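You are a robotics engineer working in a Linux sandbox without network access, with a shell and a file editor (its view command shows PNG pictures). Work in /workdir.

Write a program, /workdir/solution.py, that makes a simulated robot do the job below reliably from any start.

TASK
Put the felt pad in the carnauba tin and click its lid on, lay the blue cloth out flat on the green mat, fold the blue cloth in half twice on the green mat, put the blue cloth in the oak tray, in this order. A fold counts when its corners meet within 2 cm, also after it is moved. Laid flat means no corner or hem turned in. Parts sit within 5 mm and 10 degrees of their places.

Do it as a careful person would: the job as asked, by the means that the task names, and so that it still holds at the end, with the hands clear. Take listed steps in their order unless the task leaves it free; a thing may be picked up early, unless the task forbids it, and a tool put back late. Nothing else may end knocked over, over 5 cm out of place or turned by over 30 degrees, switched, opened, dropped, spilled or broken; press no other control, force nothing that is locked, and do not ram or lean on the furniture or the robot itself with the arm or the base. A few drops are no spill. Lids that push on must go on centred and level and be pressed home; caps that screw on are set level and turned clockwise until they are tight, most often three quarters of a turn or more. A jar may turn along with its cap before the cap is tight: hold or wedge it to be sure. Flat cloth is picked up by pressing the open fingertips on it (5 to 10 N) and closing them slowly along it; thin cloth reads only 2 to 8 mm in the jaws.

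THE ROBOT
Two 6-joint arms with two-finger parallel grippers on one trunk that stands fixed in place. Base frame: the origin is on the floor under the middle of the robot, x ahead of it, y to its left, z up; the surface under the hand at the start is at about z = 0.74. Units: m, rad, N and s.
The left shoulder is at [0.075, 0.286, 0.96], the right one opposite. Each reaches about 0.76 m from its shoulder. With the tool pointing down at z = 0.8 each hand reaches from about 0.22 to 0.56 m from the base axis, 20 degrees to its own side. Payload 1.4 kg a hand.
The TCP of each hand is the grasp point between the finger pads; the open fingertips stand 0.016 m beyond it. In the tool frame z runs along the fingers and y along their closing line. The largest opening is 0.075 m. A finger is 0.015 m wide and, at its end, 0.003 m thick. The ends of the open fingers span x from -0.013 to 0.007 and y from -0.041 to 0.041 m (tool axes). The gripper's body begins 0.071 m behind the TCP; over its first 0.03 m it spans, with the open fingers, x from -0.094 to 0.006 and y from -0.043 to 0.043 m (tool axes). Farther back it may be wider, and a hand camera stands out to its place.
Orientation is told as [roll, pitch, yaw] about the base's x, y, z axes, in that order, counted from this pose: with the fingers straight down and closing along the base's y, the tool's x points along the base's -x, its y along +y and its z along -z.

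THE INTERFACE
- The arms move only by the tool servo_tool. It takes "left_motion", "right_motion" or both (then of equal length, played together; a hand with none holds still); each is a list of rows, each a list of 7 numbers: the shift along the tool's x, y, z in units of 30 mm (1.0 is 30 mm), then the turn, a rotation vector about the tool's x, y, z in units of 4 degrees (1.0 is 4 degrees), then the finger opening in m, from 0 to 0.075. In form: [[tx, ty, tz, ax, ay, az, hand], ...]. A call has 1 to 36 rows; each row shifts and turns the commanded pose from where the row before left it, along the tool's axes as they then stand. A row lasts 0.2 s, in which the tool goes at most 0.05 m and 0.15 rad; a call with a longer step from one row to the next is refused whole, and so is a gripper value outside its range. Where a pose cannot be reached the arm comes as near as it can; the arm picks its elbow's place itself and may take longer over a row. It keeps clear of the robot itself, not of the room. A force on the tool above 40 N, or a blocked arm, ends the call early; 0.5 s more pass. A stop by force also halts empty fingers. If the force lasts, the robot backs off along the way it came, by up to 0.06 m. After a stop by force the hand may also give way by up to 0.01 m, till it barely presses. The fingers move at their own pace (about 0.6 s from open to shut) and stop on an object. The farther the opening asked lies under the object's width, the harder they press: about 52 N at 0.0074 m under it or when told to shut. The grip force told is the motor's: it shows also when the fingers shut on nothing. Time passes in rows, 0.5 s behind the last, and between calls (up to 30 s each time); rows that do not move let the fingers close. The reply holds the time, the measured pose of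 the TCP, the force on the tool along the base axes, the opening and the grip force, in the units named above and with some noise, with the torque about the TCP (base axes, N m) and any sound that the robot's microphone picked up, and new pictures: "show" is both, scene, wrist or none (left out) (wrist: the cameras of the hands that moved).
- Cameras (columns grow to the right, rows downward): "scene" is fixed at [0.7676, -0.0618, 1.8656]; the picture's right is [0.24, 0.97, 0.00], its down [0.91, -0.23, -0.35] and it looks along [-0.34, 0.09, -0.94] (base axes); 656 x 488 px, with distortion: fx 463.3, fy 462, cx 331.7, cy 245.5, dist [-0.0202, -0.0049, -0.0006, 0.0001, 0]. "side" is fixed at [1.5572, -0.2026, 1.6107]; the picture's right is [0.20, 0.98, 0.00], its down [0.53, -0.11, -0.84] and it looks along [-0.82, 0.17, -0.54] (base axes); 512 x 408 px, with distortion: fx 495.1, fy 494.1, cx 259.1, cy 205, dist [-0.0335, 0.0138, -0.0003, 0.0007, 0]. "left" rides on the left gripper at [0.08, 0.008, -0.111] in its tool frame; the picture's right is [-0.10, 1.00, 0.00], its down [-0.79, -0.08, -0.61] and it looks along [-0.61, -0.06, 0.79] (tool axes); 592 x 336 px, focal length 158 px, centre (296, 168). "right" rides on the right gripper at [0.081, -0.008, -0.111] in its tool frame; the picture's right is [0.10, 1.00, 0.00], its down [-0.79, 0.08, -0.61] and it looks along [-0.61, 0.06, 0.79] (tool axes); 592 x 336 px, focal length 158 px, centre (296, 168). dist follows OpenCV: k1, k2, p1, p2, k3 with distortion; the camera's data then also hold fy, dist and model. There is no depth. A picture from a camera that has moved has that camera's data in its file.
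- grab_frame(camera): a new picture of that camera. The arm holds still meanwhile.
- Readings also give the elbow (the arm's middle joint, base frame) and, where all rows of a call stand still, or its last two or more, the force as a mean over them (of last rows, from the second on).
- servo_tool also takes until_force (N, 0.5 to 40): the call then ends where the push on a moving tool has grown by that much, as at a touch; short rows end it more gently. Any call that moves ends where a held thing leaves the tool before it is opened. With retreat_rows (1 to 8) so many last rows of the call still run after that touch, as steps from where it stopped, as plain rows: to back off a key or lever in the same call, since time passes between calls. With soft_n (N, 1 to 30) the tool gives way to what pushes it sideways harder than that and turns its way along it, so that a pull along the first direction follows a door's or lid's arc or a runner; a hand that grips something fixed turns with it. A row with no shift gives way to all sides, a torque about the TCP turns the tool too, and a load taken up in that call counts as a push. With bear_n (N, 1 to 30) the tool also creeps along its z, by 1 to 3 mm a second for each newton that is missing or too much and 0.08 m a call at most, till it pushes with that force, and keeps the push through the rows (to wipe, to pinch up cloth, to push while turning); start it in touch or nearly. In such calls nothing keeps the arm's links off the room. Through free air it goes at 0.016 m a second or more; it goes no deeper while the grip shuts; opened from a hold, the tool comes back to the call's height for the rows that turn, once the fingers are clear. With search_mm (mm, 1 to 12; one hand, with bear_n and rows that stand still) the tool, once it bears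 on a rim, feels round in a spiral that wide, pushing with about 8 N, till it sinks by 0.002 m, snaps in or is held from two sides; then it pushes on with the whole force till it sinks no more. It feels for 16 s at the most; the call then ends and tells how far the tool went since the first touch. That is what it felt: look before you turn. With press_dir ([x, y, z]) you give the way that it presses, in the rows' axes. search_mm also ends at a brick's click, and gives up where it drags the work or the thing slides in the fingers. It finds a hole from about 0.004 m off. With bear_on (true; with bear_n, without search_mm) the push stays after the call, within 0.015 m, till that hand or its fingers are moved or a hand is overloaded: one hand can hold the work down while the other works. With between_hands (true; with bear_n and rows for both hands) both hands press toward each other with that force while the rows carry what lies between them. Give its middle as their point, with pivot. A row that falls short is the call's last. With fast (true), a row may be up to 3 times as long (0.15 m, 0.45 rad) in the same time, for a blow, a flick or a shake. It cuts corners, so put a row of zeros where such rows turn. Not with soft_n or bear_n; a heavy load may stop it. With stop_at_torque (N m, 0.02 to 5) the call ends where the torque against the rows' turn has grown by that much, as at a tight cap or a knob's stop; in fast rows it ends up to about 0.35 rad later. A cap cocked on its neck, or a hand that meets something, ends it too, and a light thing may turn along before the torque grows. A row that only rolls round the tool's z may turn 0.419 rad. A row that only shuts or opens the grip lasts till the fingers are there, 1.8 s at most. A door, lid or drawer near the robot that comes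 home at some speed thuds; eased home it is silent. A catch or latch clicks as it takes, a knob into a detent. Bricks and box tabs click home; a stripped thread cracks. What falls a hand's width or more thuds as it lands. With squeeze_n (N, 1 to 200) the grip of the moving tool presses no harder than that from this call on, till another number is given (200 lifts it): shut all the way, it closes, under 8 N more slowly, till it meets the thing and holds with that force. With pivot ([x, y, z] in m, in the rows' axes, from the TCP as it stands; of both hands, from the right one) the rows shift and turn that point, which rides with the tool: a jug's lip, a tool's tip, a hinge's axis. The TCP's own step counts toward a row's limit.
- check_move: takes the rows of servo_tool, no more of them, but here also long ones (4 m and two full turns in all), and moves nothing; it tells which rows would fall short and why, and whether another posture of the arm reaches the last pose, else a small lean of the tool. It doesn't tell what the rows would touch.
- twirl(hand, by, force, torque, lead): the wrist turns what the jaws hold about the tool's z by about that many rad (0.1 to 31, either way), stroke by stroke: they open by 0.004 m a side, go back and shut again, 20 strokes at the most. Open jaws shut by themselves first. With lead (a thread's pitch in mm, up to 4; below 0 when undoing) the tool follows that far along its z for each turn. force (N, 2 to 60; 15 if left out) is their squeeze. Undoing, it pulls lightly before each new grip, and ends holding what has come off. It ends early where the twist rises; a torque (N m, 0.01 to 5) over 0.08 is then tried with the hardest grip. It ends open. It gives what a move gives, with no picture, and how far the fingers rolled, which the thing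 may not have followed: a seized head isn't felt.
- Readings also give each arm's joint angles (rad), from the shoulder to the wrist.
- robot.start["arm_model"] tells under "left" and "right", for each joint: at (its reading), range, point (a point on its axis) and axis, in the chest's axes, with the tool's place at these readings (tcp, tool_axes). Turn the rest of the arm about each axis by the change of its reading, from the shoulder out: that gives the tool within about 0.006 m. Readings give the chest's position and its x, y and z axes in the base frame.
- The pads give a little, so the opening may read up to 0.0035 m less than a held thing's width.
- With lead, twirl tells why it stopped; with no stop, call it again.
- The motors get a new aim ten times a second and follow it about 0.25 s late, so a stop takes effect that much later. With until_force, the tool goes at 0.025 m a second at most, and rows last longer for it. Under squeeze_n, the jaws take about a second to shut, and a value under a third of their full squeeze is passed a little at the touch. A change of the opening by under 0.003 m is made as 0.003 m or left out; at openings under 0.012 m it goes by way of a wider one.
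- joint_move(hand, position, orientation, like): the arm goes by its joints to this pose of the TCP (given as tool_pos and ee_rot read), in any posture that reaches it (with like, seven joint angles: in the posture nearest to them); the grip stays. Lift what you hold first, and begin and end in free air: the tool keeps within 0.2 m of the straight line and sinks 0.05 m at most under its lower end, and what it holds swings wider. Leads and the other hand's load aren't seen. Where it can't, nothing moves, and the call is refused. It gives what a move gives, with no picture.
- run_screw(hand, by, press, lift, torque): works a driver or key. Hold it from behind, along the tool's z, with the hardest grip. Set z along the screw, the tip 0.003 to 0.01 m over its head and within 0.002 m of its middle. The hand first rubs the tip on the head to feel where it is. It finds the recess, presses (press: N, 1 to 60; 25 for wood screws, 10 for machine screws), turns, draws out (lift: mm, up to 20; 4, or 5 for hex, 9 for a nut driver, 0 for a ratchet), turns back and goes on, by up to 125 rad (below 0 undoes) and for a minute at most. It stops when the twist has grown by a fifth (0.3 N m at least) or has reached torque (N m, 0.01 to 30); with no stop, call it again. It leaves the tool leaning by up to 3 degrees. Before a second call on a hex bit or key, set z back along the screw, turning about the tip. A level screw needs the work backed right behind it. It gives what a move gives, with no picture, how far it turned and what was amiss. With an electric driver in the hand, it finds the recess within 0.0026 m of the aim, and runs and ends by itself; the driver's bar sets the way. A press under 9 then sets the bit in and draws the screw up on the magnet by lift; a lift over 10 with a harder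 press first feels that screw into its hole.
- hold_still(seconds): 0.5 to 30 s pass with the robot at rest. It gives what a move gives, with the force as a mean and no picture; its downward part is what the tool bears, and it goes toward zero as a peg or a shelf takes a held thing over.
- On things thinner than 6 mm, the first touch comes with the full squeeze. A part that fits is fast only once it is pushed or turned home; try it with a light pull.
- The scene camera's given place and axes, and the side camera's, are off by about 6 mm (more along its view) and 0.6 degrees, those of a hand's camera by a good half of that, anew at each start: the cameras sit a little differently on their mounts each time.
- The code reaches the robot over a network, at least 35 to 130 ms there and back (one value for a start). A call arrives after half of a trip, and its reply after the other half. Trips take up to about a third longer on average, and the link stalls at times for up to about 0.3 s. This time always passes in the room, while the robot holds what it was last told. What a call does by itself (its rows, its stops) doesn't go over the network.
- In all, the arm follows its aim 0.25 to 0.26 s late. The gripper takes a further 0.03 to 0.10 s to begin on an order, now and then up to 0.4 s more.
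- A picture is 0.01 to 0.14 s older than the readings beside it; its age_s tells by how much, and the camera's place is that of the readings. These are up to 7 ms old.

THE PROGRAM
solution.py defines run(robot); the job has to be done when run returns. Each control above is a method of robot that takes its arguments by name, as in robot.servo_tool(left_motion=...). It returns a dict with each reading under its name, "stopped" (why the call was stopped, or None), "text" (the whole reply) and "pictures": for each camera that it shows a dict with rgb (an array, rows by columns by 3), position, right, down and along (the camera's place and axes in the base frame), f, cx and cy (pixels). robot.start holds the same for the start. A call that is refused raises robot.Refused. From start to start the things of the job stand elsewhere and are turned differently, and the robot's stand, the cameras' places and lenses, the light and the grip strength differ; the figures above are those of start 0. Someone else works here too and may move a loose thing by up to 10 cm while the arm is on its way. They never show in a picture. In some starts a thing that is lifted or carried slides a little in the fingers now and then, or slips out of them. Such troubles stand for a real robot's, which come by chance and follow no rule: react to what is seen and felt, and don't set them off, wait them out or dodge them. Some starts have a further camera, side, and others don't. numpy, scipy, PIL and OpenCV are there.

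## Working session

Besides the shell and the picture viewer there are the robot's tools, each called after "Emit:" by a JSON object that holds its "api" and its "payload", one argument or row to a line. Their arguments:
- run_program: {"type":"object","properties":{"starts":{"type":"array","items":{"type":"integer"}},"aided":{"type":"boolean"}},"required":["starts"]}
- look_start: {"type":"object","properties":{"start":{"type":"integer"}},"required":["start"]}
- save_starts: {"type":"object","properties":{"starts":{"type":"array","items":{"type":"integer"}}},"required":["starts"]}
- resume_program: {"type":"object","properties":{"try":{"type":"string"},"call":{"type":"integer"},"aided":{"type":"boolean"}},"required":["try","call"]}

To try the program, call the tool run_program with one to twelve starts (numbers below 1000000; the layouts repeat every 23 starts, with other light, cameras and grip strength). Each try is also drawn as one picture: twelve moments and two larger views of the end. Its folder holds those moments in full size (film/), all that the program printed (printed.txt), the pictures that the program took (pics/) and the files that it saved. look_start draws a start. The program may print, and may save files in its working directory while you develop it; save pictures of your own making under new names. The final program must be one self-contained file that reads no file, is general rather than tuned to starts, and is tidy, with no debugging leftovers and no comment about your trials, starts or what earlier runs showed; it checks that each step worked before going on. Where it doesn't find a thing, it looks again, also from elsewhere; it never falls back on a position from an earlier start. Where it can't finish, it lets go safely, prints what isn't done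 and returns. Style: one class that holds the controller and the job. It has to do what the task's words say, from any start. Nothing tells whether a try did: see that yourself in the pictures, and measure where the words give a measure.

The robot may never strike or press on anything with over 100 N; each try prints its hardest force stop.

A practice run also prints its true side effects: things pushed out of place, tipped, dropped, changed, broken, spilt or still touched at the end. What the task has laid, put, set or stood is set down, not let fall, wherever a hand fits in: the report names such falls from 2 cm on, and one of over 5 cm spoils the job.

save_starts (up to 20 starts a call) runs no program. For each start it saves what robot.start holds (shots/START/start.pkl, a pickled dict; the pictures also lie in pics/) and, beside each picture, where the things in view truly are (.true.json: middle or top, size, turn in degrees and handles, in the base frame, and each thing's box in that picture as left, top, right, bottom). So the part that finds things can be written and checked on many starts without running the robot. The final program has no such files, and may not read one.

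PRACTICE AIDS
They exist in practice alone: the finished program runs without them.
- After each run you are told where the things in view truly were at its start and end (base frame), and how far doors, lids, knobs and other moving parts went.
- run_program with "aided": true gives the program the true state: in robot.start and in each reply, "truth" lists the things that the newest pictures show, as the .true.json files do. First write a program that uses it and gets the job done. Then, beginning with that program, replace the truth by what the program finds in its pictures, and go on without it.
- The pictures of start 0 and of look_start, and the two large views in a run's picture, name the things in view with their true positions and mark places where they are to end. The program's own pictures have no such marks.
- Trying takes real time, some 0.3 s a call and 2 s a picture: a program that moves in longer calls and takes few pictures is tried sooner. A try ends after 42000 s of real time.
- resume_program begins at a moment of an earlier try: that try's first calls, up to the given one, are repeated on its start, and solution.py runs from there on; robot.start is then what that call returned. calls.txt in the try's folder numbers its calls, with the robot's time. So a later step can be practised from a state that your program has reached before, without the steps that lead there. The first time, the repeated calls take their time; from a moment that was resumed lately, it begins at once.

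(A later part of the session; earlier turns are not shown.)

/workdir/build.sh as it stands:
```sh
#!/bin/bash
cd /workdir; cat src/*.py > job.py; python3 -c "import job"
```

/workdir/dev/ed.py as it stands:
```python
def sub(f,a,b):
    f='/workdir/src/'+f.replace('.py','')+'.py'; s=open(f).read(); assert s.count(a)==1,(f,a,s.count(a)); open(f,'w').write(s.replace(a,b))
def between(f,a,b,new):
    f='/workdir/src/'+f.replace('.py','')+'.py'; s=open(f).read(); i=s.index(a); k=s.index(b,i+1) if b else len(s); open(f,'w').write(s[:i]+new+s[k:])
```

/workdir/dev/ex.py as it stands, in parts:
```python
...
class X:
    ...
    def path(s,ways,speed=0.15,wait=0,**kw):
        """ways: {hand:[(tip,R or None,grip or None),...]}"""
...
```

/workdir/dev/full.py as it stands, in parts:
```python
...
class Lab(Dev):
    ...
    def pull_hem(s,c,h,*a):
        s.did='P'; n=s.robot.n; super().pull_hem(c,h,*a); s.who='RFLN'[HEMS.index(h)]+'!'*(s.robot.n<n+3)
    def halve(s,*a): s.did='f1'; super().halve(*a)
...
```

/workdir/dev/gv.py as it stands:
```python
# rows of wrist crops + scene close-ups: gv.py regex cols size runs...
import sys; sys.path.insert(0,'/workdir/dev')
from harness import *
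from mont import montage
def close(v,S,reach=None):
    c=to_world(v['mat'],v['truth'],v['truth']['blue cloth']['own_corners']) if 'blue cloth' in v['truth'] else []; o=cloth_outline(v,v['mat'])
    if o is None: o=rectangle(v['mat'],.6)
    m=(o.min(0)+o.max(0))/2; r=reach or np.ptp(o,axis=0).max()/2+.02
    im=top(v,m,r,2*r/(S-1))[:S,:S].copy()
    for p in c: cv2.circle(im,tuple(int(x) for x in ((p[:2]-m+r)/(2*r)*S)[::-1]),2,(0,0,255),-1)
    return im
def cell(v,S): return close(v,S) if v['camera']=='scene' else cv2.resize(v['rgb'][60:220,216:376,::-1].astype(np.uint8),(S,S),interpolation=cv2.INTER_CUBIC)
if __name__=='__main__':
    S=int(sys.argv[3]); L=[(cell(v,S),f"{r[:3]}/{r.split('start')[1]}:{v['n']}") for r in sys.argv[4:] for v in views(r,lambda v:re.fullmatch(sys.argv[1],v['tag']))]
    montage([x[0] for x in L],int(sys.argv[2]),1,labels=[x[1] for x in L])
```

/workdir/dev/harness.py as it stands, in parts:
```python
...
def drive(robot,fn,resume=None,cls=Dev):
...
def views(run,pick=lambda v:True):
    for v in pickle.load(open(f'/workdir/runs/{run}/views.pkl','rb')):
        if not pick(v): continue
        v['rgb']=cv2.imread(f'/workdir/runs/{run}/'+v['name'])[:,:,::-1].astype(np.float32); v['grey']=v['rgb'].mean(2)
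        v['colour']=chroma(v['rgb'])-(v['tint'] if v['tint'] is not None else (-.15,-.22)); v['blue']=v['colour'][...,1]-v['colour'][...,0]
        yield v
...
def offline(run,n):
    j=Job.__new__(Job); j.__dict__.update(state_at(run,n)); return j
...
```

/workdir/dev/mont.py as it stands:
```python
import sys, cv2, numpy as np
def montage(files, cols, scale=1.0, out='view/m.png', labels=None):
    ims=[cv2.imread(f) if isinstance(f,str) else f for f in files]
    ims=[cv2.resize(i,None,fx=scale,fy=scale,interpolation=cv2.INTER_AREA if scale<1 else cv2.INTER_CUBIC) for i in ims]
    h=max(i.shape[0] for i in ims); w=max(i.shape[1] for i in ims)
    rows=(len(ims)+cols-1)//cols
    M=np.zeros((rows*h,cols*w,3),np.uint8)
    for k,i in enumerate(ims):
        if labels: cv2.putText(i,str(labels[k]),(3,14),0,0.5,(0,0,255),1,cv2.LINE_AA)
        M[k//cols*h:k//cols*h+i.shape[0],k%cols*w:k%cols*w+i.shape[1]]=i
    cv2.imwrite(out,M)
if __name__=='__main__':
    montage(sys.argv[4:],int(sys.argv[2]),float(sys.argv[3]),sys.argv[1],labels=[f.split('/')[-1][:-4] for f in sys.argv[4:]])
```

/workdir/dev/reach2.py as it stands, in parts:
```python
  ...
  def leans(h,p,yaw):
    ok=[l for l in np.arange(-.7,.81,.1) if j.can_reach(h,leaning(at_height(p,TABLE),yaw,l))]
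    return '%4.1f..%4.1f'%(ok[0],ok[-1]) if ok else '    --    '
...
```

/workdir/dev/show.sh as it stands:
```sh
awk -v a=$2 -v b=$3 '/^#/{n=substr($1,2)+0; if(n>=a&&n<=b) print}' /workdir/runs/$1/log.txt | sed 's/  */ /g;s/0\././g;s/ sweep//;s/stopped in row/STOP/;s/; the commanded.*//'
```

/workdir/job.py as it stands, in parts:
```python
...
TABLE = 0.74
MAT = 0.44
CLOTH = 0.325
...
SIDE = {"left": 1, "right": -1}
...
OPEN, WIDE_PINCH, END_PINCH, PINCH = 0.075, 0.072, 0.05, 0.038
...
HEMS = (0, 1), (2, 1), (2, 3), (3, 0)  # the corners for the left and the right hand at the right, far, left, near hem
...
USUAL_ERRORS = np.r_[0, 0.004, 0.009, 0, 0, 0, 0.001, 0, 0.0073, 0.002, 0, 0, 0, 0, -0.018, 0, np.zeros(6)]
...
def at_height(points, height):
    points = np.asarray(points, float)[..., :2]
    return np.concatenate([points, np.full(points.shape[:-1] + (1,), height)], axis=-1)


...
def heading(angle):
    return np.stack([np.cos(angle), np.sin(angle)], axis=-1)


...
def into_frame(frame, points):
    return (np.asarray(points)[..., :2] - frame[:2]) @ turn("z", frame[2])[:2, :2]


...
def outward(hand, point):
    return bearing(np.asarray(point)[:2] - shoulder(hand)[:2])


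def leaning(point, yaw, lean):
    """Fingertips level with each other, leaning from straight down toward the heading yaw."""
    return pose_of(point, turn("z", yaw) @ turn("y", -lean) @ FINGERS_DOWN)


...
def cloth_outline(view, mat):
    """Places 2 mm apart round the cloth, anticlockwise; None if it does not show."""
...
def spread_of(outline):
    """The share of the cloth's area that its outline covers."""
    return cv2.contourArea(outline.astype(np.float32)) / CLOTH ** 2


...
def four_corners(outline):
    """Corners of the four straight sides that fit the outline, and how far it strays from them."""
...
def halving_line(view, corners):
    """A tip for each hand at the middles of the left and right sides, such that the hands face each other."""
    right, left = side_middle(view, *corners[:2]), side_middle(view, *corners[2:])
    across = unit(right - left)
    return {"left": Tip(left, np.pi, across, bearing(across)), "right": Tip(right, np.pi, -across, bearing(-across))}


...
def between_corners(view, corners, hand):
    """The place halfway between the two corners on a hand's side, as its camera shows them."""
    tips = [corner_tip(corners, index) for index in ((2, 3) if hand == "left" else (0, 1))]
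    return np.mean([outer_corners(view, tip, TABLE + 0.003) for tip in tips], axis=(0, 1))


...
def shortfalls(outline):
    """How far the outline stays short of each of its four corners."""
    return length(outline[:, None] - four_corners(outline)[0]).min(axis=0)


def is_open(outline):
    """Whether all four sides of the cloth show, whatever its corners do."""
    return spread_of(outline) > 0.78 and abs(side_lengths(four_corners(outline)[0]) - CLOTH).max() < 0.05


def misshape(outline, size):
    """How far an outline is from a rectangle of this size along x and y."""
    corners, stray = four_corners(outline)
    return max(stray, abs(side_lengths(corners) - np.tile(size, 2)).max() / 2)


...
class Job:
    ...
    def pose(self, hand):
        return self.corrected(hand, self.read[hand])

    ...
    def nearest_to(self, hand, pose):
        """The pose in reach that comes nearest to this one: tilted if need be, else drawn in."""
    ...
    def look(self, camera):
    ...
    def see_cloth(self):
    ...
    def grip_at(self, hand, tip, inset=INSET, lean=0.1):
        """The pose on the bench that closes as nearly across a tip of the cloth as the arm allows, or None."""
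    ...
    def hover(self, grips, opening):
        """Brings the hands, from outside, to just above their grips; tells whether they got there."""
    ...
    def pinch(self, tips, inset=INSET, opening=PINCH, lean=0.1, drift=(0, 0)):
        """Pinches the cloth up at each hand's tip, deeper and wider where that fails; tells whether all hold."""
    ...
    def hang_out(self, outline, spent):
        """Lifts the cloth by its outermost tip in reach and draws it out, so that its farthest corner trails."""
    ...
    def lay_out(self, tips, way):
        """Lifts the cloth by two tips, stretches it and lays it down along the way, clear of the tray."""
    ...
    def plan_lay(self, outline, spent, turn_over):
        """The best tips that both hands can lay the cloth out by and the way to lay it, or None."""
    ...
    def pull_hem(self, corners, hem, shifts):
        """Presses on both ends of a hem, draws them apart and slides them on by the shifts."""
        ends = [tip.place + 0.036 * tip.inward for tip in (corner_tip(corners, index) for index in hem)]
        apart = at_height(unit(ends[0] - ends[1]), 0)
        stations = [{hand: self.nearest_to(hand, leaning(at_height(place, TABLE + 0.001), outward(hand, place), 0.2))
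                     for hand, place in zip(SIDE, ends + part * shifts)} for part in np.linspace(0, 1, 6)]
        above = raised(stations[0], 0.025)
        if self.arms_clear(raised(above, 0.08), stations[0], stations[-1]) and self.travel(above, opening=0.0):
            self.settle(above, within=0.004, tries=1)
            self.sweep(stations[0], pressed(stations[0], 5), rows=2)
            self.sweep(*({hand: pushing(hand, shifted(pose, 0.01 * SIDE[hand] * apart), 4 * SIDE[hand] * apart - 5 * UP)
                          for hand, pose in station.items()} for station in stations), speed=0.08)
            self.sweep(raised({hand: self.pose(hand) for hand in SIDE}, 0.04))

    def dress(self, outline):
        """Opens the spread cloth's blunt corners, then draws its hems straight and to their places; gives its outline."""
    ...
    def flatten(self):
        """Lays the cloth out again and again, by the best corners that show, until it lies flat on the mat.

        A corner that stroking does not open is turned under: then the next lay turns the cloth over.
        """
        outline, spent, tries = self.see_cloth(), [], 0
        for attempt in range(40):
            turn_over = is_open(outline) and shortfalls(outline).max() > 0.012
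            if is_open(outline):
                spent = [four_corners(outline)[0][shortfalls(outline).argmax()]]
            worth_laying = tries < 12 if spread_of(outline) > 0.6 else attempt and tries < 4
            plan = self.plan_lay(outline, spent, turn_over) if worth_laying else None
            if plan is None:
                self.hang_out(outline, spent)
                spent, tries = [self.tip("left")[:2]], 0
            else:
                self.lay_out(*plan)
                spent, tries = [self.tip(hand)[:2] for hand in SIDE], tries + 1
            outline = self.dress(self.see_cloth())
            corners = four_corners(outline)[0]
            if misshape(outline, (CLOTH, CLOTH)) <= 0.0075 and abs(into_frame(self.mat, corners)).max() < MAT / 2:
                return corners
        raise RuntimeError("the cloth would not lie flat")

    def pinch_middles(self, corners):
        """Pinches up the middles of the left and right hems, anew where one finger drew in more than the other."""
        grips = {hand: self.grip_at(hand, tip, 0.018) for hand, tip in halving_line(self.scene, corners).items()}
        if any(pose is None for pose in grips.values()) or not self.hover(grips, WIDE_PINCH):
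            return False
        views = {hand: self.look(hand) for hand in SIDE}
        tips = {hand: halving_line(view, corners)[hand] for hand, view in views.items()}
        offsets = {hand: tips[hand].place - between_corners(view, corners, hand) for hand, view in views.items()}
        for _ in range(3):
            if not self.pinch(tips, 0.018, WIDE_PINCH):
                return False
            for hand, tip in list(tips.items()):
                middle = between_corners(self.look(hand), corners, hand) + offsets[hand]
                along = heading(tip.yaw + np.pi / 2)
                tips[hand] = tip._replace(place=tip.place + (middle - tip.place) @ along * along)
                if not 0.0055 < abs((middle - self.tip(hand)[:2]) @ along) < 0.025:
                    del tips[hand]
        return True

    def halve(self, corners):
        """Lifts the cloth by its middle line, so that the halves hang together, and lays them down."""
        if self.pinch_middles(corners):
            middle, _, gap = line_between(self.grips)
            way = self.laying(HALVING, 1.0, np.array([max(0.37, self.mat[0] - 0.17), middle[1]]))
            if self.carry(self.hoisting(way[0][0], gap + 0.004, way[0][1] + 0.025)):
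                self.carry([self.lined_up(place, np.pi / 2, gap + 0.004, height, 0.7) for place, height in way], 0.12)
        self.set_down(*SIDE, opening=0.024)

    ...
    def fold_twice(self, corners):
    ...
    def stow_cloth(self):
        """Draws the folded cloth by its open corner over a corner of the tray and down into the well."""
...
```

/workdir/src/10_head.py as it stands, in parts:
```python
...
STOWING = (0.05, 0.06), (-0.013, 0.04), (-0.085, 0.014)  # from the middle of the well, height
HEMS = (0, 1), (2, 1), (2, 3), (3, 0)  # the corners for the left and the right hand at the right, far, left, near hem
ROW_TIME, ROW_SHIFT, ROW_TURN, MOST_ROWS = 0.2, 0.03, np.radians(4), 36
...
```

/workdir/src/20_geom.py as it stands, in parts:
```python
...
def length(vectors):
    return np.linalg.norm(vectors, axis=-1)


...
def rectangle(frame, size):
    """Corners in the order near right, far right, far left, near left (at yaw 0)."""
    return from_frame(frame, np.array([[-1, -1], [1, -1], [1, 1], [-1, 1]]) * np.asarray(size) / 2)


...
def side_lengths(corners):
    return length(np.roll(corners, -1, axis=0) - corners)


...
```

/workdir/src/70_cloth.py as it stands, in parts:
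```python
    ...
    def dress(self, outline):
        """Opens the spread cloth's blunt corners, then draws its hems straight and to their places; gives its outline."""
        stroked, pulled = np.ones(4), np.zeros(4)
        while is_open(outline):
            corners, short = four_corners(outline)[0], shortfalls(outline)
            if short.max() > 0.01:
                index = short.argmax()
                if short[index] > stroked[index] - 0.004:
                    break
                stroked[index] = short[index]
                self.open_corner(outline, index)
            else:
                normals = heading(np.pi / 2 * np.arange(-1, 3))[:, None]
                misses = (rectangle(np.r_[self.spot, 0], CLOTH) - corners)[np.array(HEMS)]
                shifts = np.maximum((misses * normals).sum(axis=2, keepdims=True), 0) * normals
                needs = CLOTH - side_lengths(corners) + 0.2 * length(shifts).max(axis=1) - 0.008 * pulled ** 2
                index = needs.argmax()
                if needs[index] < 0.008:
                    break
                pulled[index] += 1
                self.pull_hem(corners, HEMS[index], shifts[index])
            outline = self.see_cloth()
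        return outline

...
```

View /workdir/view/m.png

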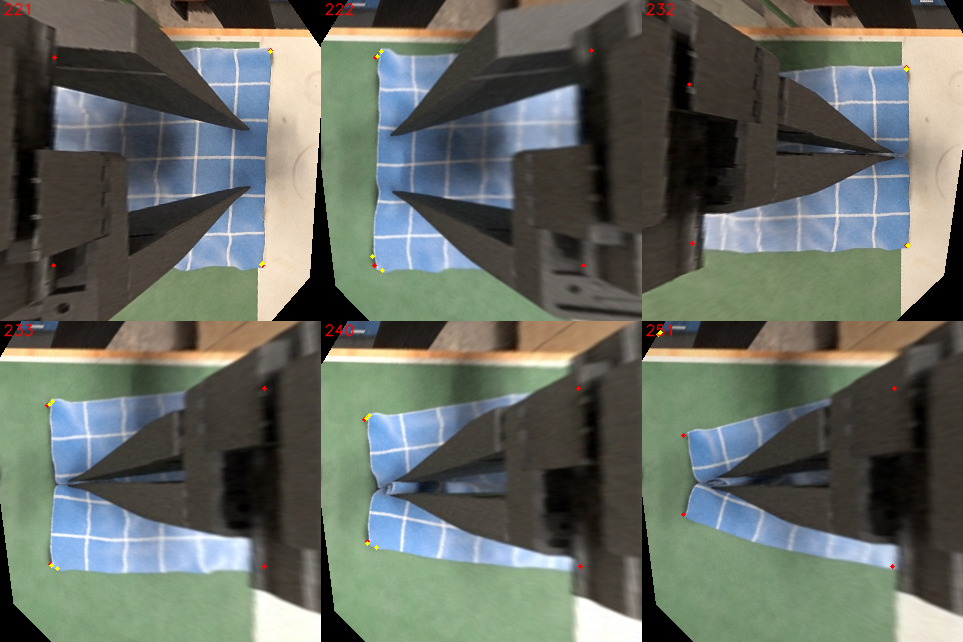

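```bash
cd /workdir && grep "^#146\|^#205" runs/171_start21/log.txt | cut -c100-; grep -h "OFF mid" runs/167_*/log.txt runs/157_*/log.txt | tr '\n' ';'; echo; grep -h "OFF f1" runs/167_*/log.txt runs/157_*/log.txt; sed -n 145,222p src/20_geom.py; sed -n 1,71p src/60_tray.py
```

```text
] w0.0 g42  left hand out of reach, approached as far as the arm can: row 22 (row 22: the arm would meet the other arm; short by 0.022 m and 0.052 rad) right hand out of reach, approached as far as the arm can: row 22 (row 22: the arm would meet the other arm; short by 0.01 m and 0.017 rad)
] w0.0 g39  left hand out of reach, approached as far as the arm can: row 22 (row 22: the arm would meet the other arm; short by 0.018 m and 0.035 rad) right hand out of reach, approached as far as the arm can: row 22 (row 22: the arm would meet the other arm; short by 0.011 m and 0.017 rad)

OFF f1 #231 [[1,-3,7],[1,-3,5]] m4
OFF f1 #187 [[-11,15,3],[-6,-10,7]] m12
OFF f1 #204 [[-30,9,2],[-1,12,11]] m8
OFF f1 #205 [[-1,-5,6],[2,-1,3]] m3
OFF f1 #272 [[4,2,8],[16,4,3]] m7
OFF f1 #192 [[-2,-3,2],[0,3,2]] m5
OFF f1 #380 [[0,-1,10],[-13,11,20]] m8
OFF f1 #226 [[0,-4,11],[0,3,10]] m6
OFF f1 #140 [[0,1,7],[13,2,6]] m5
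OFF f1 #130 [[-3,0,3],[1,4,10]] m4
OFF f1 #177 [[1,-1,3],[1,1,10]] m4
OFF f1 #125 [[0,0,2],[1,-1,6]] m4
OFF f1 #146 [[2,-4,6],[0,-4,2]] m5
OFF f1 #170 [[1,2,6],[3,4,9]] m4


def reaches(hand, pose):
    joints = arm_joints(hand, pose)
    return bool((joints > JOINTS_LOW).all() and (joints < JOINTS_HIGH).all())


def within_limits(hand, pose):
    joints, low = arm_joints(hand, pose), JOINTS_LOW - JOINTS_SPARE
    drawn_in = max(0, low[2] - joints[2]) * np.array([0, -0.5, 1, -0.5, 0, 0])
    return arm_pose(hand, np.clip(joints + drawn_in, low, JOINTS_HIGH + JOINTS_SPARE))


def has_room(pose):
    """Whether a hand and its camera keep clear of the bench and of the robot's chest."""
    (x, y, z), camera = pose[:3, 3], carried(pose, HAND_CAMERA)
    off_chest = z > 0.9 or ((x > 0.235 or abs(y) > 0.48) and (camera[0] > 0.183 or abs(camera[1]) > 0.48))
    return off_chest and camera[2] > TABLE + 0.03


def true_pose(hand, joints, errors):
    """Where the hand is when its joints read so."""
    wrist_load = 1.3 * np.sin(joints[1:4].sum())
    elbow_load = wrist_load + 5 * np.sin(joints[1] + joints[2] - ELBOW_SET)
    shoulder_load = elbow_load + 8 * np.sin(joints[1])
    sag = [0, errors[6] * shoulder_load, errors[7] * elbow_load,
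           errors[8] * wrist_load + errors[9] * np.tanh(10 * wrist_load), 0, 0]
    pose = shifted(arm_pose(hand, joints + errors[:6] + sag), -shoulder(hand))
    return shifted(nudge(errors[10:16]) @ pose, shoulder(hand))


def pushing(hand, pose, force):
    """The aim at which the soft joints bear on the fingertips with this force, and with no other."""
    joints = arm_joints(hand, pose)
    levers = [(arm_pose(hand, joints + 1e-4 * step) - arm_pose(hand, joints))[:3, 3] / 1e-4 for step in np.eye(6)]
    return arm_pose(hand, joints + np.array(levers) @ force / JOINT_STIFFNESS)


def pressed(poses, force):
    return {hand: pushing(hand, pose, -force * UP) for hand, pose in poses.items()}


def row_between(first, second, opening):
    """The row of servo_tool that leads from one pose to the next."""
    tcp = [0, 0, -TIP_BEYOND_TCP]
    shift = (carried(second, tcp) - carried(first, tcp)) @ first[:3, :3]
    return np.r_[shift / ROW_SHIFT, turn_between(first, second) / ROW_TURN, np.clip(opening, 0, OPEN)].tolist()


def rows_between(first, second, speed):
    return 1 + int(max(length(second[:3, 3] - first[:3, 3]) / (speed * ROW_TIME),
                       length(turn_between(first, second)) / 0.14))


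def calmed(track):
    """A track of (pose, opening) averaged over one swing of the hanging cloth, so that it sets off none."""
    track = track[:1] + track + track[-1:] * 2
    points = ndimage.uniform_filter1d([pose[:3, 3] for pose, _ in track], 5, axis=0, mode="nearest")
    return [(placed(pose, point), opening) for (pose, opening), point in zip(track, points)]


def outward(hand, point):
    return bearing(np.asarray(point)[:2] - shoulder(hand)[:2])


def leaning(point, yaw, lean):
    """Fingertips level with each other, leaning from straight down toward the heading yaw."""
    return pose_of(point, turn("z", yaw) @ turn("y", -lean) @ FINGERS_DOWN)


def turned(pose, angle):
    return pose_of(pose[:3, 3], turn("z", angle) @ pose[:3, :3])


def tilted(pose, toward, angle):
    return pose_of(pose[:3, 3], turn("z", toward) @ turn("y", -angle) @ turn("z", -toward) @ pose[:3, :3])



    def views_of(self, place, height):
        """Pictures of a place, one after the other: the scene camera's, then the right hand's from above."""
        self.park()
        yield self.look("scene")
        for shift in ([0.0, 0.0], [-0.06, 0.06], [0.0, -0.08]):
            point = at_height(place + shift, TABLE + height)
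            self.travel({"right": self.nearest_to("right", leaning(point, outward("right", point), -0.4))}, rest=1)
            yield self.look("right")

    # ------------------------------------------------------------ the tray

    def see_tray(self, near):
        for view in self.views_of(near, 0.2):
            tray = find_tray(view, self.mat)
            if tray is not None:
                self.tray = tray
                return
        raise RuntimeError("the oak tray was not found")

    def wall_grip(self, goal):
        """The poses from and to which to slide the tray, by the wall that lies most in line with its middle."""
        grips = []
        for side, along in product(np.pi * np.array([0.5, 1, 1.5]), np.linspace(-0.07, 0.07, 8)):
            wall = TRAY_WALL * heading(side) + along * heading(side + np.pi / 2)
            first, last = from_frame(self.tray, wall), from_frame(goal, wall)
            facing = outward("right", (first + last) / 2)
            yaw = facing + wrapped(self.tray[2] + side + np.pi / 2 - facing, np.pi)
            ends = [self.reaching("right", at_height(place, TRAY_FLOOR + 0.015), yaw=yaw + angle)
                    for place, angle in ((first, 0), (last, wrapped(goal[2] - self.tray[2])))]
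            if all(end is not None for end in ends):
                lever = abs(aside(first, last, from_frame(self.tray, [0.04, 0])))
                grips.append((lever + 0.3 * max(end[2, 2] for end in ends), *ends))
        if not grips:
            raise RuntimeError("the tray is out of reach")
        return min(grips, key=lambda grip: grip[0])[1:]

    def slide_tray(self, goal):
        """Slides the tray over the bench into this frame."""
        for within in (0.012, 0.016, 0.02, 0.028, 0.036):
            if length(goal[:2] - self.tray[:2]) < within and abs(wrapped(goal[2] - self.tray[2])) < 6 * within:
                return
            start, end = self.wall_grip(goal)
            self.travel({"right": shifted(start, 0.025 * UP)}, opening=0.028)
            self.settle({"right": shifted(start, 0.025 * UP)}, within=0.003)
            self.go("right", start, speed=0.08)
            self.go("right", None, opening=0.0, squeeze_n=200)
            if self.width("right") > 0.004:
                self.go("right", end, speed=0.06, rest=2)
                self.go("right", shifted(end, np.clip(end[:3, 3] - self.tip("right"), -0.04, 0.04)), speed=0.06)
                self.go("right", self.pose("right"))
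            self.let_go("right", opening=0.024)
            self.see_tray(goal[:2])
        raise RuntimeError("the tray would not slide")

    def plan_bench(self):
        """Chooses where the tray stands during the work, and over which corner of its well the cloth will come."""
        reach = from_frame(self.tray, list(product((-TRAY_OUTER, TRAY_LEDGE), (-TRAY_OUTER, TRAY_OUTER))))
        away = min(0, self.spot[1] - CLOTH / 2 - 0.045 - reach[:, 1].max())
        plans = []
        for corner, hindrance in ((-1, 0.6), (1, 0.15), (3, 0.0), (5, 0.0)):
            way = self.tray[2] + corner * np.pi / 4
            start = self.tray[0] + RUN_UP * np.cos(way)
            ahead = np.clip(start, max(self.mat[0] - 0.12, 0.35), 0.6) - start
            plans.append((abs(wrapped(way - np.pi / 2)) + hindrance + 4 * abs(ahead), ahead, corner * np.pi / 4))
        _, ahead, self.entry = min(plans)
        to_bench_edge = min(0, self.mat[0] - MAT / 2 - 0.015 - reach[:, 0].min())
        return self.tray + [max(ahead, to_bench_edge), away, 0]

    # ------------------------------------------------------------ pad, tin and lid
```

```bash
cd /workdir/dev && cat > e.py <<'E'
from ed import *
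f='70_cloth.py'
between(f,'    def pinch_middles(self, corners):','    def halve(self','''    def pinch_middles(self, corners):
        """Pinches up the middles of the left and right hems; tells whether the fingers drew both halves in alike."""
        grips = {hand: self.grip_at(hand, tip, 0.018) for hand, tip in halving_line(self.scene, corners).items()}
        if any(pose is None for pose in grips.values()) or not self.hover(grips, WIDE_PINCH):
            return False
        tips = {hand: halving_line(self.look(hand), corners)[hand] for hand in SIDE}
        if not self.pinch(tips, 0.018, WIDE_PINCH):
            return False
        misses = [(between_corners(self.look(hand), corners, hand) - self.tip(hand)[:2]) @ heading(tip.yaw + np.pi / 2)
                  for hand, tip in tips.items()]
        return np.abs(misses).max() < 0.0065

''')
sub(f,'''        stations = [{hand: self.nearest_to(hand, leaning(at_height(place, TABLE + 0.001), outward(hand, place), 0.2))
''','''        leans = {hand: 0.2 if place[1] * SIDE[hand] > 0 else 0.6 for hand, place in zip(SIDE, ends)}
        stations = [{hand: self.nearest_to(hand, leaning(at_height(place, TABLE + 0.001), outward(hand, place),
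                                                         leans[hand]))
''')
between(f,'        outline, spent, tries = self.see_cloth(), [], 0','        raise RuntimeError("the cloth would not lie flat")','''        spent, tries = [], 0
        for attempt in range(40):
            outline = self.dress(self.see_cloth())
            corners = four_corners(outline)[0]
            if misshape(outline, (CLOTH, CLOTH)) <= 0.0075 and abs(into_frame(self.mat, corners)).max() < MAT / 2:
                return corners
            turn_over = is_open(outline) and shortfalls(outline).max() > 0.012
            if is_open(outline):
                spent = [corners[shortfalls(outline).argmax()]]
            worth_laying = tries < 12 if spread_of(outline) > 0.6 else attempt and tries < 4
            plan = self.plan_lay(outline, spent, turn_over) if worth_laying else None
            if plan is None:
                self.hang_out(outline, spent)
                spent, tries = [self.tip("left")[:2]], 0
            else:
                self.lay_out(*plan)
                spent, tries = [self.tip(hand)[:2] for hand in SIDE], tries + 1
''')
E
cat ed.py; python e.py; cd ..; ./build.sh; cat > dev/t.py <<'E'
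import sys; sys.path.insert(0,'/workdir/dev')
from harness import *
V=list(views('171_start21',lambda v:v['n']>=216))
o=cloth_outline(V[0],V[0]['mat']); c=four_corners(o)[0]
for v in V[3:5]:
    h=v['camera']; print(h,between_corners(v,c,h)-v['hands'][h][:2,3])
print(into_frame(V[0]['mat'],c), V[0]['mat'])
E
python dev/t.py; grep -n "def pinch_middles" -A22 job.py | head -40
cat > solution.py <<'E'
import sys; sys.path.insert(0,'/workdir/dev')
from full import *
def exp(j): j.fold_twice(four_corners(j.see_cloth())[0]); j.stow_cloth()
def run(robot): drive(robot,exp,resume=('171_start21',216),cls=Once)
E
```

```text
def sub(f,a,b):
    f='/workdir/src/'+f.replace('.py','')+'.py'; s=open(f).read(); assert s.count(a)==1,(f,a,s.count(a)); open(f,'w').write(s.replace(a,b))
def between(f,a,b,new):
    f='/workdir/src/'+f.replace('.py','')+'.py'; s=open(f).read(); i=s.index(a); k=s.index(b,i+1) if b else len(s); open(f,'w').write(s[:i]+new+s[k:])
left [0.002 0.015]
right [ 0.002 -0.018]
[[-0.194 -0.082]
 [ 0.12  -0.089]
 [ 0.113  0.226]
 [-0.209  0.237]] [ 0.508 -0.065 -0.007]
1465:    def pinch_middles(self, corners):
1466-        """Pinches up the middles of the left and right hems; tells whether the fingers drew both halves in alike."""
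1467-        grips = {hand: self.grip_at(hand, tip, 0.018) for hand, tip in halving_line(self.scene, corners).items()}
1468-        if any(pose is None for pose in grips.values()) or not self.hover(grips, WIDE_PINCH):
1469-            return False
1470-        tips = {hand: halving_line(self.look(hand), corners)[hand] for hand in SIDE}
1471-        if not self.pinch(tips, 0.018, WIDE_PINCH):
1472-            return False
1473-        misses = [(between_corners(self.look(hand), corners, hand) - self.tip(hand)[:2]) @ heading(tip.yaw + np.pi / 2)
1474-                  for hand, tip in tips.items()]
1475-        return np.abs(misses).max() < 0.0065
1476-
1477-    def halve(self, corners):
1478-        """Lifts the cloth by its middle line, so that the halves hang together, and lays them down."""
1479-        if self.pinch_middles(corners):
1480-            middle, _, gap = line_between(self.grips)
1481-            way = self.laying(HALVING, 1.0, np.array([max(0.37, self.mat[0] - 0.17), middle[1]]))
1482-            if self.carry(self.hoisting(way[0][0], gap + 0.004, way[0][1] + 0.025)):
1483-                self.carry([self.lined_up(place, np.pi / 2, gap + 0.004, height, 0.7) for place, height in way], 0.12)
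1484-        self.set_down(*SIDE, opening=0.024)
1485-
1486-    def swivel(self, corners, goal):
1487-        """Presses on two opposite corners of the halved cloth and turns it on the mat till its fold is on the left."""
```

```bash
cd /workdir; cat > solution.py <<'E'
import sys; sys.path.insert(0,'/workdir/dev')
from full import *
def exp(j): j.fold_twice(j.flatten()); j.stow_cloth()
def run(robot): drive(robot,exp,resume=('171_start21',216),cls=Once)
E
```

```text
(no output)
```

Emit:
{"api": "resume_program", "payload": {
  "try": "171_start21",
  "call": 216,
  "aided": true
}}

```text
start 21: the program ran to its end; ended at 796 s after 223 calls; force stops 0; side effects: none; picture: runs/172_start21/film.png
truly, at the start (base frame, m): felt pad middle [0.504, -0.333, 0.757], turned -21.0 degrees; carnauba tin lid middle [0.517, -0.482, 0.765], turned -111.0 degrees; blue cloth middle [0.523, 0.199, 0.757], its own corners [[0.497, 0.255, 0.741], [0.431, 0.195, 0.761], [0.625, 0.15, 0.743], [0.619, 0.284, 0.741]], 26% lying open; green mat top [0.52, -0.08, 0.74], turned -90.0 degrees; oak tray top [0.531, -0.32, 0.748], turned -21.0 degrees; carnauba wax tin middle [0.428, -0.448, 0.769], turned -21.0 degrees; oak tray middle [0.516, -0.359, 0.756], turned -21.0 degrees
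truly, at the end (base frame, m): carnauba tin lid middle [0.43, -0.527, 0.787], turned -54.0 degrees; blue cloth middle [0.483, -0.048, 0.745], its own corners [[0.376, -0.217, 0.748], [0.619, -0.205, 0.741], [0.603, 0.118, 0.748], [0.338, 0.105, 0.743]], 79% lying open; green mat top [0.52, -0.08, 0.74], turned -90.0 degrees; oak tray top [0.532, -0.399, 0.748], turned -21.0 degrees; carnauba wax tin middle [0.43, -0.527, 0.769], turned -21.0 degrees; oak tray middle [0.517, -0.438, 0.756], turned -21.0 degrees
EXC RuntimeError('the first fold is crooked') real 952 cpu 8
```

```bash
cd /workdir; grep "OFF" runs/172_start21/log.txt | tr '\n' ' ' | sed 's/OFF//g'; python dev/gv.py '[A-Za-z]|f1|see_cloth' 7 170 172_start21
```

```text
 f1 #217 [] m78  R!P5  R!P5  FP5  NP4  30+a14(.22u/..)  NP6  LP9  S11  S17  FP6  R!P6  R!P6  21+a15(../30u.)  S11(../16u.)  S10(../19u.)  S10(../19u.)  30a11(../21u.)  S13(../27u.)  S9  FP7  NP3  RP3  NL #415 t761 z[7,1,8,3] 0.97  mid l-1 r12  f1 #439 [] m55  the first fold is crooked 
```

View /workdir/view/m.png

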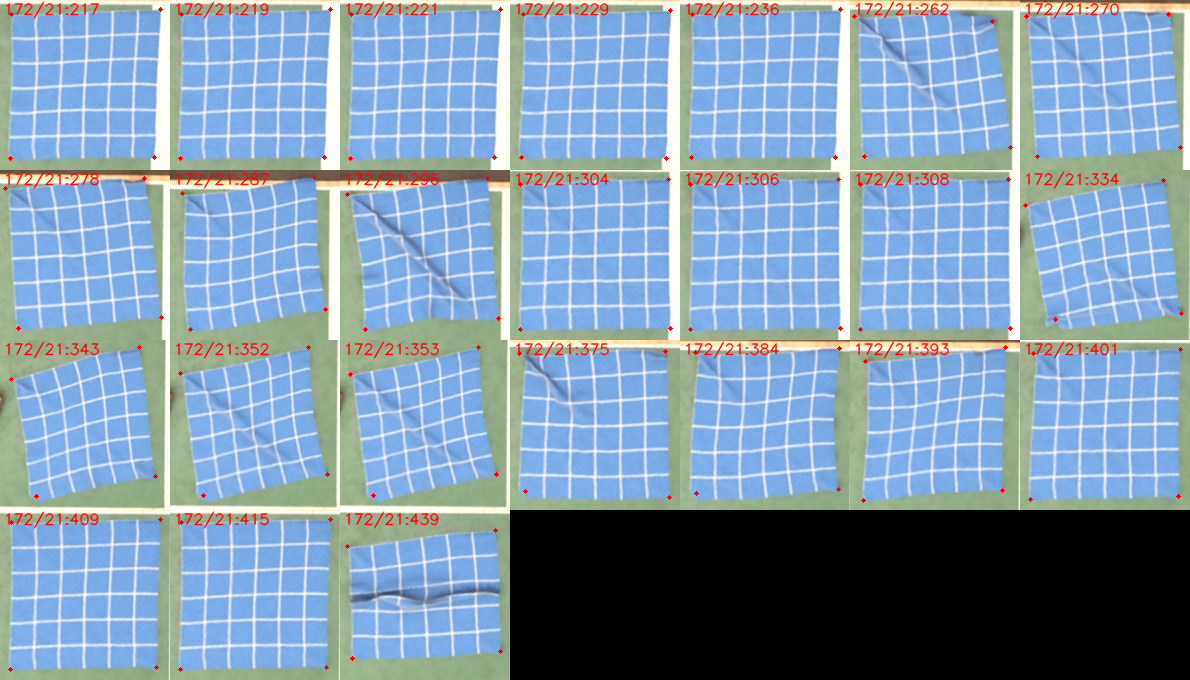

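```bash
cd /workdir; sh dev/show.sh 172_start21 409 439 | cut -c1-150; cat > dev/t.py <<'E'
import sys; sys.path.insert(0,'/workdir/dev')
from harness import *
from mont import montage
V=list(views('172_start21',lambda v:v['n']>=416 and v['camera']!='scene'))
L=[cv2.resize(v['rgb'][70:230,150:440,::-1].astype(np.uint8),None,fx=2,fy=2,interpolation=cv2.INTER_CUBIC) for v in V]
montage(L,2,1,labels=[str(v['n']) for v in V])
j=offline('172_start21',430)
for h in SIDE: print(h,((j.errors[h]-USUAL_ERRORS))[:6], j.pose(h)[2,:3])
E
python dev/t.py; grep -n "check_move" runs/172_start21/calls.txt | head -3 | cut -c1-600
```

```text
#411 t754+6.3 pull_hem l[ .35 -.138 .852] F[-1 1 -1] w.0 g38 r[ .599 -.177 .851] F[-4 -1 0] w.0 g40 left hand out of reach, approached as far as the a
#412 t755+.7 aim_here l[ .35 -.137 .852] F[0 1 1] w.0 g38 
#413 t756+.8 aim_here r[ .599 -.177 .852] F[0 0 0] w.0 g40 
#414 t762+5.8 park l[.179 .55 .978] F[-1 -1 -1] w75.0 g0 r[ .183 -.551 .98 ] F[0 0 1] w75.0 g0 
#416 t767+5.4 hover l[.465 .113 .794] F[-2 1 0] w72.0 g0 r[ .473 -.172 .794] F[-2 1 0] w72.0 g0 
#417 t768+.7 l[.465 .114 .763] F[1 0 1] w72.0 g0 r[ .472 -.172 .762] F[0 0 1] w72.0 g0 
#418 t769+1.0 settle l[.465 .112 .758] F[1 0 1] w72.0 g0 r[ .473 -.172 .757] F[1 1 1] w72.0 g0 
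#419 t770+1.0 settle l[.462 .114 .754] F[0 0 0] w72.0 g0 
#422 t770+.9 l[.462 .112 .759] F[ 0 0 -1] w72.0 g0 r[ .472 -.173 .757] F[ 0 0 -1] w72.0 g0 
#423 t772+1.0 settle l[.465 .112 .76 ] F[ 1 0 -1] w72.0 g0 r[ .474 -.172 .759] F[ 0 -1 0] w72.0 g0 
#424 t772+.9 settle l[.465 .113 .757] F[ 0 -1 1] w72.0 g0 r[ .475 -.171 .759] F[-1 0 0] w72.0 g0 
#425 t774+1.5 l[.463 .112 .74 ] F[ 1 0 11] w71.9 g0 r[ .474 -.173 .742] F[-2 0 9] w72.0 g0 
#426 t782+7.8 l[.461 .114 .74 ] F[ 0 -1 8] w7.5 g4 r[ .476 -.172 .742] F[ 1 0 11] w7.9 g4 
#427 t783+1.3 l[.461 .114 .743] F[ 4 -2 1] w2.5 g42 r[ .476 -.172 .744] F[2 1 2] w2.5 g42 STOP 1 (left hand): the held thing left the tool
#428 t784+.7 aim_here l[.46 .114 .743] F[0 0 1] w4.9 g0 
#429 t784+.8 aim_here r[ .476 -.173 .744] F[1 0 0] w5.3 g0 
#430 t786+1.2 l[.46 .113 .74 ] F[0 2 8] w4.9 g0 r[ .475 -.172 .742] F[ 1 -1 12] w5.3 g0 
#431 t787+1.5 l[.46 .113 .74 ] F[-1 0 9] w2.9 g8 r[ .475 -.173 .742] F[ 0 0 11] w2.9 g7 
#432 t788+.8 l[.462 .114 .743] F[ 0 -1 0] w2.9 g8 r[ .476 -.172 .744] F[2 2 2] w2.9 g8 
#433 t789+.9 l[.462 .114 .755] F[0 0 0] w2.9 g8 r[ .471 -.174 .755] F[0 0 0] w2.9 g8 
#436 t790+1.1 l[.462 .114 .756] F[ 1 0 -1] w23.9 g0 r[ .473 -.174 .757] F[-1 0 -2] w23.9 g0 
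#437 t791+1.2 l[.46 .116 .805] F[0 0 0] w23.9 g0 r[ .473 -.175 .805] F[ 0 0 -1] w23.9 g0 
#438 t796+5.2 park l[.182 .551 .979] F[1 0 0] w74.6 g0 r[ .182 -.549 .977] F[0 0 0] w75.0 g0 
left [0.003 0.004 0.007 0.015 0.018 0.016] [-0.099 -0.011 -0.995]
right [ 0.001 -0.    -0.003 -0.054  0.045  0.05 ] [-0.095 -0.005 -0.995]
97:97 131.9 s check_move
121:121 172.7 s check_move
122:122 172.8 s check_move
```

View /workdir/view/m.png

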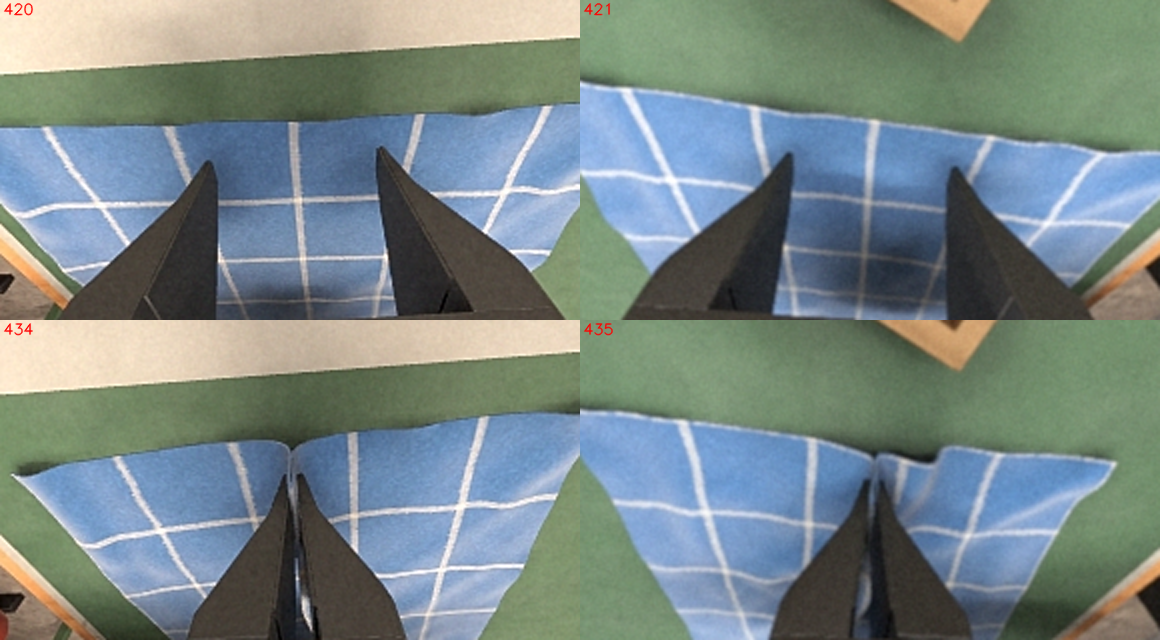

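```bash
cd /workdir; cat > dev/t.py <<'E'
import re,glob
for f in sorted(glob.glob('/workdir/runs/1[3-7]*/log.txt')):
    L=open(f).read().split('\n')
    for i,l in enumerate(L):
        if l.startswith('OFF f1') and '[[' in l:
            k=max([n for n in range(i) if ' hover ' in L[n]] or [0]); out=[]; on=False
            for x in L[k:i]:
                m=re.match(r'#\d+ t\d+\+([\d.]+) (\w+) l\[.*?\] F\[(.*?)\] w([\d.]+) g(\d+) r\[.*?\] F\[(.*?)\] w([\d.]+) g(\d+)(.*)',x)
                if not m: continue
                fl,fr=int(m[3].split()[2]),int(m[6].split()[2])
                if max(fl,fr)>3 and len(out)<4: out.append(f"{m[1]}s F{fl},{fr}"+(f" w{m[4]}/{m[5]},{m[7]}/{m[8]}" if out else '')+'!'*('stop' in m[9]))
            print(f.split('/')[3].replace('start',''),l.split()[3] if '#' in l else l.split()[2],' | '.join(out[:3]))
E
python dev/t.py; grep -n "def nip" -B1 -A12 src_old_167/70_cloth.py | head -30; grep -n "self.nip(" src_old_167/70_cloth.py src_old_157/70_cloth.py
```

```text
145_5 [[-25,13,2],[3,10,1]] 1.4s F6,6 | 5.8s F8,7 w7.3/0,7.0/2 | 1.5s F9,5 w5.3/0,5.3/0
146_102 [[-8,3,11],[5,1,1]] 1.3s F6,7 | 0.7s F9,5 w6.6/1,7.2/1 | 1.5s F6,8 w5.0/0,5.1/0
157_1 [[0,1,7],[13,2,6]] 1.9s F7,7 | 5.2s F7,8 w7.7/2,8.0/2 | 1.6s F7,7 w2.6/40,3.8/0
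157_20 [[-3,0,3],[1,4,10]] 1.8s F8,7 | 19.0s F8,6 w8.1/3,7.6/2 | 1.0s F9,8 w5.0/0,5.0/0
157_3 [[1,-1,3],[1,1,10]] 1.4s F7,7 | 10.6s F6,7 w7.7/0,7.9/0 | 1.5s F7,6 w5.3/0,2.6/27
157_5 [[0,0,2],[1,-1,6]] 1.4s F6,6 | 10.1s F6,7 w8.4/0,8.1/0 | 1.5s F8,6 w4.8/0,5.3/0
157_6 [[2,-4,6],[0,-4,2]] 1.4s F6,7 | 4.9s F6,8 w7.1/2,7.7/0 | 1.5s F5,7 w5.3/0,5.3/0
157_7 [[1,2,6],[3,4,9]] 1.9s F6,6 | 10.1s F7,5 w7.0/0,8.2/0 | 1.6s F8,7 w5.1/0,5.1/0
167_0 [[1,-3,7],[1,-3,5]] 1.4s F10,6 | 2.9s F7,6 w7.6/2,6.7/2 | 0.8s F7,8 w5.0/0,3.9/0
167_10 [[-11,15,3],[-6,-10,7]] 1.3s F6,7 | 3.3s F7,6 w7.1/4,7.1/3 | 0.7s F5,6 w5.1/1,5.4/0
167_14 [[-30,9,2],[-1,12,11]] 1.3s F5,7 | 3.0s F5,6 w8.1/3,7.8/2 | 0.7s F7,6 w5.2/6,5.2/0
167_16 [[-1,-5,6],[2,-1,3]] 1.7s F7,8 | 9.7s F7,9 w7.4/0,6.7/3 | 1.0s F8,6 w4.8/0,5.1/0
167_19 [[4,2,8],[16,4,3]] 1.3s F6,6 | 5.1s F7,7 w6.8/2,7.9/0 | 1.5s F6,7 w5.0/0,5.0/0
167_21 [[-2,-3,2],[0,3,2]] 1.5s F7,6 | 4.9s F8,5 w7.0/3,7.3/1 | 0.7s F6,8 w5.3/0,4.9/0
167_4 [[0,-1,10],[-13,11,20]] 1.4s F9,6 | 1.0s F10,7 w6.9/1,6.7/1 | 1.5s F9,6 w5.0/0,5.0/0
167_8 [[0,-4,11],[0,3,10]] 1.4s F7,8 | 5.2s F7,8 w7.0/0,6.7/2 | 1.1s F9,8 w5.3/0,5.3/0
71-
72:    def nip(self, grips, force, drift):
73-        """Rakes up a tuck of cloth and lifts it."""
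74-        grips = self.rake(grips, force, 0.008, drift)
75-        self.tighten(grips, 7)
76-        self.sweep(raised(grips, 0.002))
77-        self.tighten(grips, 3)
78-        self.sweep(raised(grips, 0.02), rows=2)
79-
80-    def pinch(self, tips, inset=INSET, opening=PINCH, lean=0.1, drift=(0, 0)):
81-        """Pinches the cloth up at each hand's tip, deeper and wider where that fails; tells whether all hold."""
82-        for more in (0.0, 0.005, 0.012):
83-            grips = {hand: self.grip_at(hand, tip, inset + more, lean) for hand, tip in tips.items()
84-                     if not (more and self.holding(hand))}
src_old_167/70_cloth.py:89:            self.nip(grips, 6.5 + 200 * more, drift)
src_old_157/70_cloth.py:81:            self.nip(grips, 6.5 + 200 * more)
```

```bash
cd /workdir/dev && cat > e.py <<'E'
from ed import *
f='70_cloth.py'
sub(f,'''        leans = {hand: 0.2 if place[1] * SIDE[hand] > 0 else 0.6 for hand, place in zip(SIDE, ends)}
        stations = [{hand: self.nearest_to(hand, leaning(at_height(place, TABLE + 0.001), outward(hand, place),
                                                         leans[hand]))
''','''        stations = [{hand: self.nearest_to(hand, leaning(at_height(place, TABLE + 0.001), outward(hand, place), 0.2))
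''')
sub(f,'stroked, pulled = np.ones(4), np.zeros(4)','stroked, pulled = np.ones(4), np.zeros(2)')
between(f,'                normals = heading(np.pi / 2 * np.arange(-1, 3))','                index = needs.argmax()','''                misses = (rectangle(np.r_[self.spot, 0], CLOTH) - corners)[HEMS]
                shifts = np.clip(misses, [[[0, -0.04]], [[-0.1, -0.04]]], [[[0.1, 0.04]], [[0, 0.04]]])
                needs = CLOTH - side_lengths(corners)[1::2] + 0.25 * length(shifts).max(axis=1) - 0.008 * pulled ** 2
''')
sub('10_head',"HEMS = (0, 1), (2, 1), (2, 3), (3, 0)  # the corners for the left and the right hand at the right, far, left, near hem","HEMS = np.array([[2, 1], [3, 0]])  # the corners for the left and the right hand at the far and at the near hem")
E
python e.py; cd ..; ./build.sh; sed -i "s/s.who='RFLN'\[HEMS.index(h)\]/s.who='FN'[h[0]-2]/" dev/full.py; cat > solution.py <<'E'
import sys; sys.path.insert(0,'/workdir/dev')
from full import *
def exp(j): j.fold_twice(four_corners(j.see_cloth())[0]); j.stow_cloth()
def run(robot): drive(robot,exp,resume=('171_start21',216),cls=Once)
E
```

```text
(no output)
```

Emit:
{"api": "resume_program", "payload": {
  "try": "171_start21",
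  "call": 216,
  "aided": true
}}

```text
start 21: the program ran to its end; ended at 557 s after 93 calls; force stops 0; side effects: none; picture: runs/173_start21/film.png
truly, at the start (base frame, m): felt pad middle [0.504, -0.333, 0.757], turned -21.0 degrees; carnauba tin lid middle [0.517, -0.482, 0.765], turned -111.0 degrees; blue cloth middle [0.523, 0.199, 0.757], its own corners [[0.497, 0.255, 0.741], [0.431, 0.195, 0.761], [0.625, 0.15, 0.743], [0.619, 0.284, 0.741]], 26% lying open; green mat top [0.52, -0.08, 0.74], turned -90.0 degrees; oak tray top [0.531, -0.32, 0.748], turned -21.0 degrees; carnauba wax tin middle [0.428, -0.448, 0.769], turned -21.0 degrees; oak tray middle [0.516, -0.359, 0.756], turned -21.0 degrees
truly, at the end (base frame, m): carnauba tin lid middle [0.43, -0.527, 0.787], turned -54.0 degrees; blue cloth middle [0.542, -0.421, 0.753], its own corners [[0.568, -0.524, 0.766], [0.574, -0.518, 0.765], [0.572, -0.526, 0.751], [0.578, -0.509, 0.749]], 26% lying open; green mat top [0.52, -0.08, 0.74], turned -90.0 degrees; oak tray top [0.532, -0.399, 0.748], turned -21.0 degrees; carnauba wax tin middle [0.43, -0.527, 0.769], turned -21.0 degrees; oak tray middle [0.517, -0.438, 0.756], turned -21.0 degrees
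 real 592 cpu 3
```

```bash
cd /workdir; grep "OFF" runs/173_start21/log.txt | sed 's/OFF//g'; python dev/gv.py 'f1|sw|f2|ar' 5 240 173_start21
```

```text
 f1 #217 [] m78
 NL #217 t359 z[9,1,2,2] 0.95
 mid l1 r-1
 f1 #242 [[-1,-4,3],[-3,4,2]] m6
 sw #249  m5
 nip [[-3,-16,-1],[-4,-18,-6]]
 laid [[50,-18],[46,-18]] w9.2/10 w10.4/18
 #285 saw 10 n91 s[1,3] =20 [[-3,-2,1],[-5,-14,11],[-10,-9,14]]
 STOW #285
 li
 w4.6
 #309 saw 6 n84 s[-6,-6] =25 [[3,18,2],[1,10,16],[-1,18,17]]
 DONE t557
```

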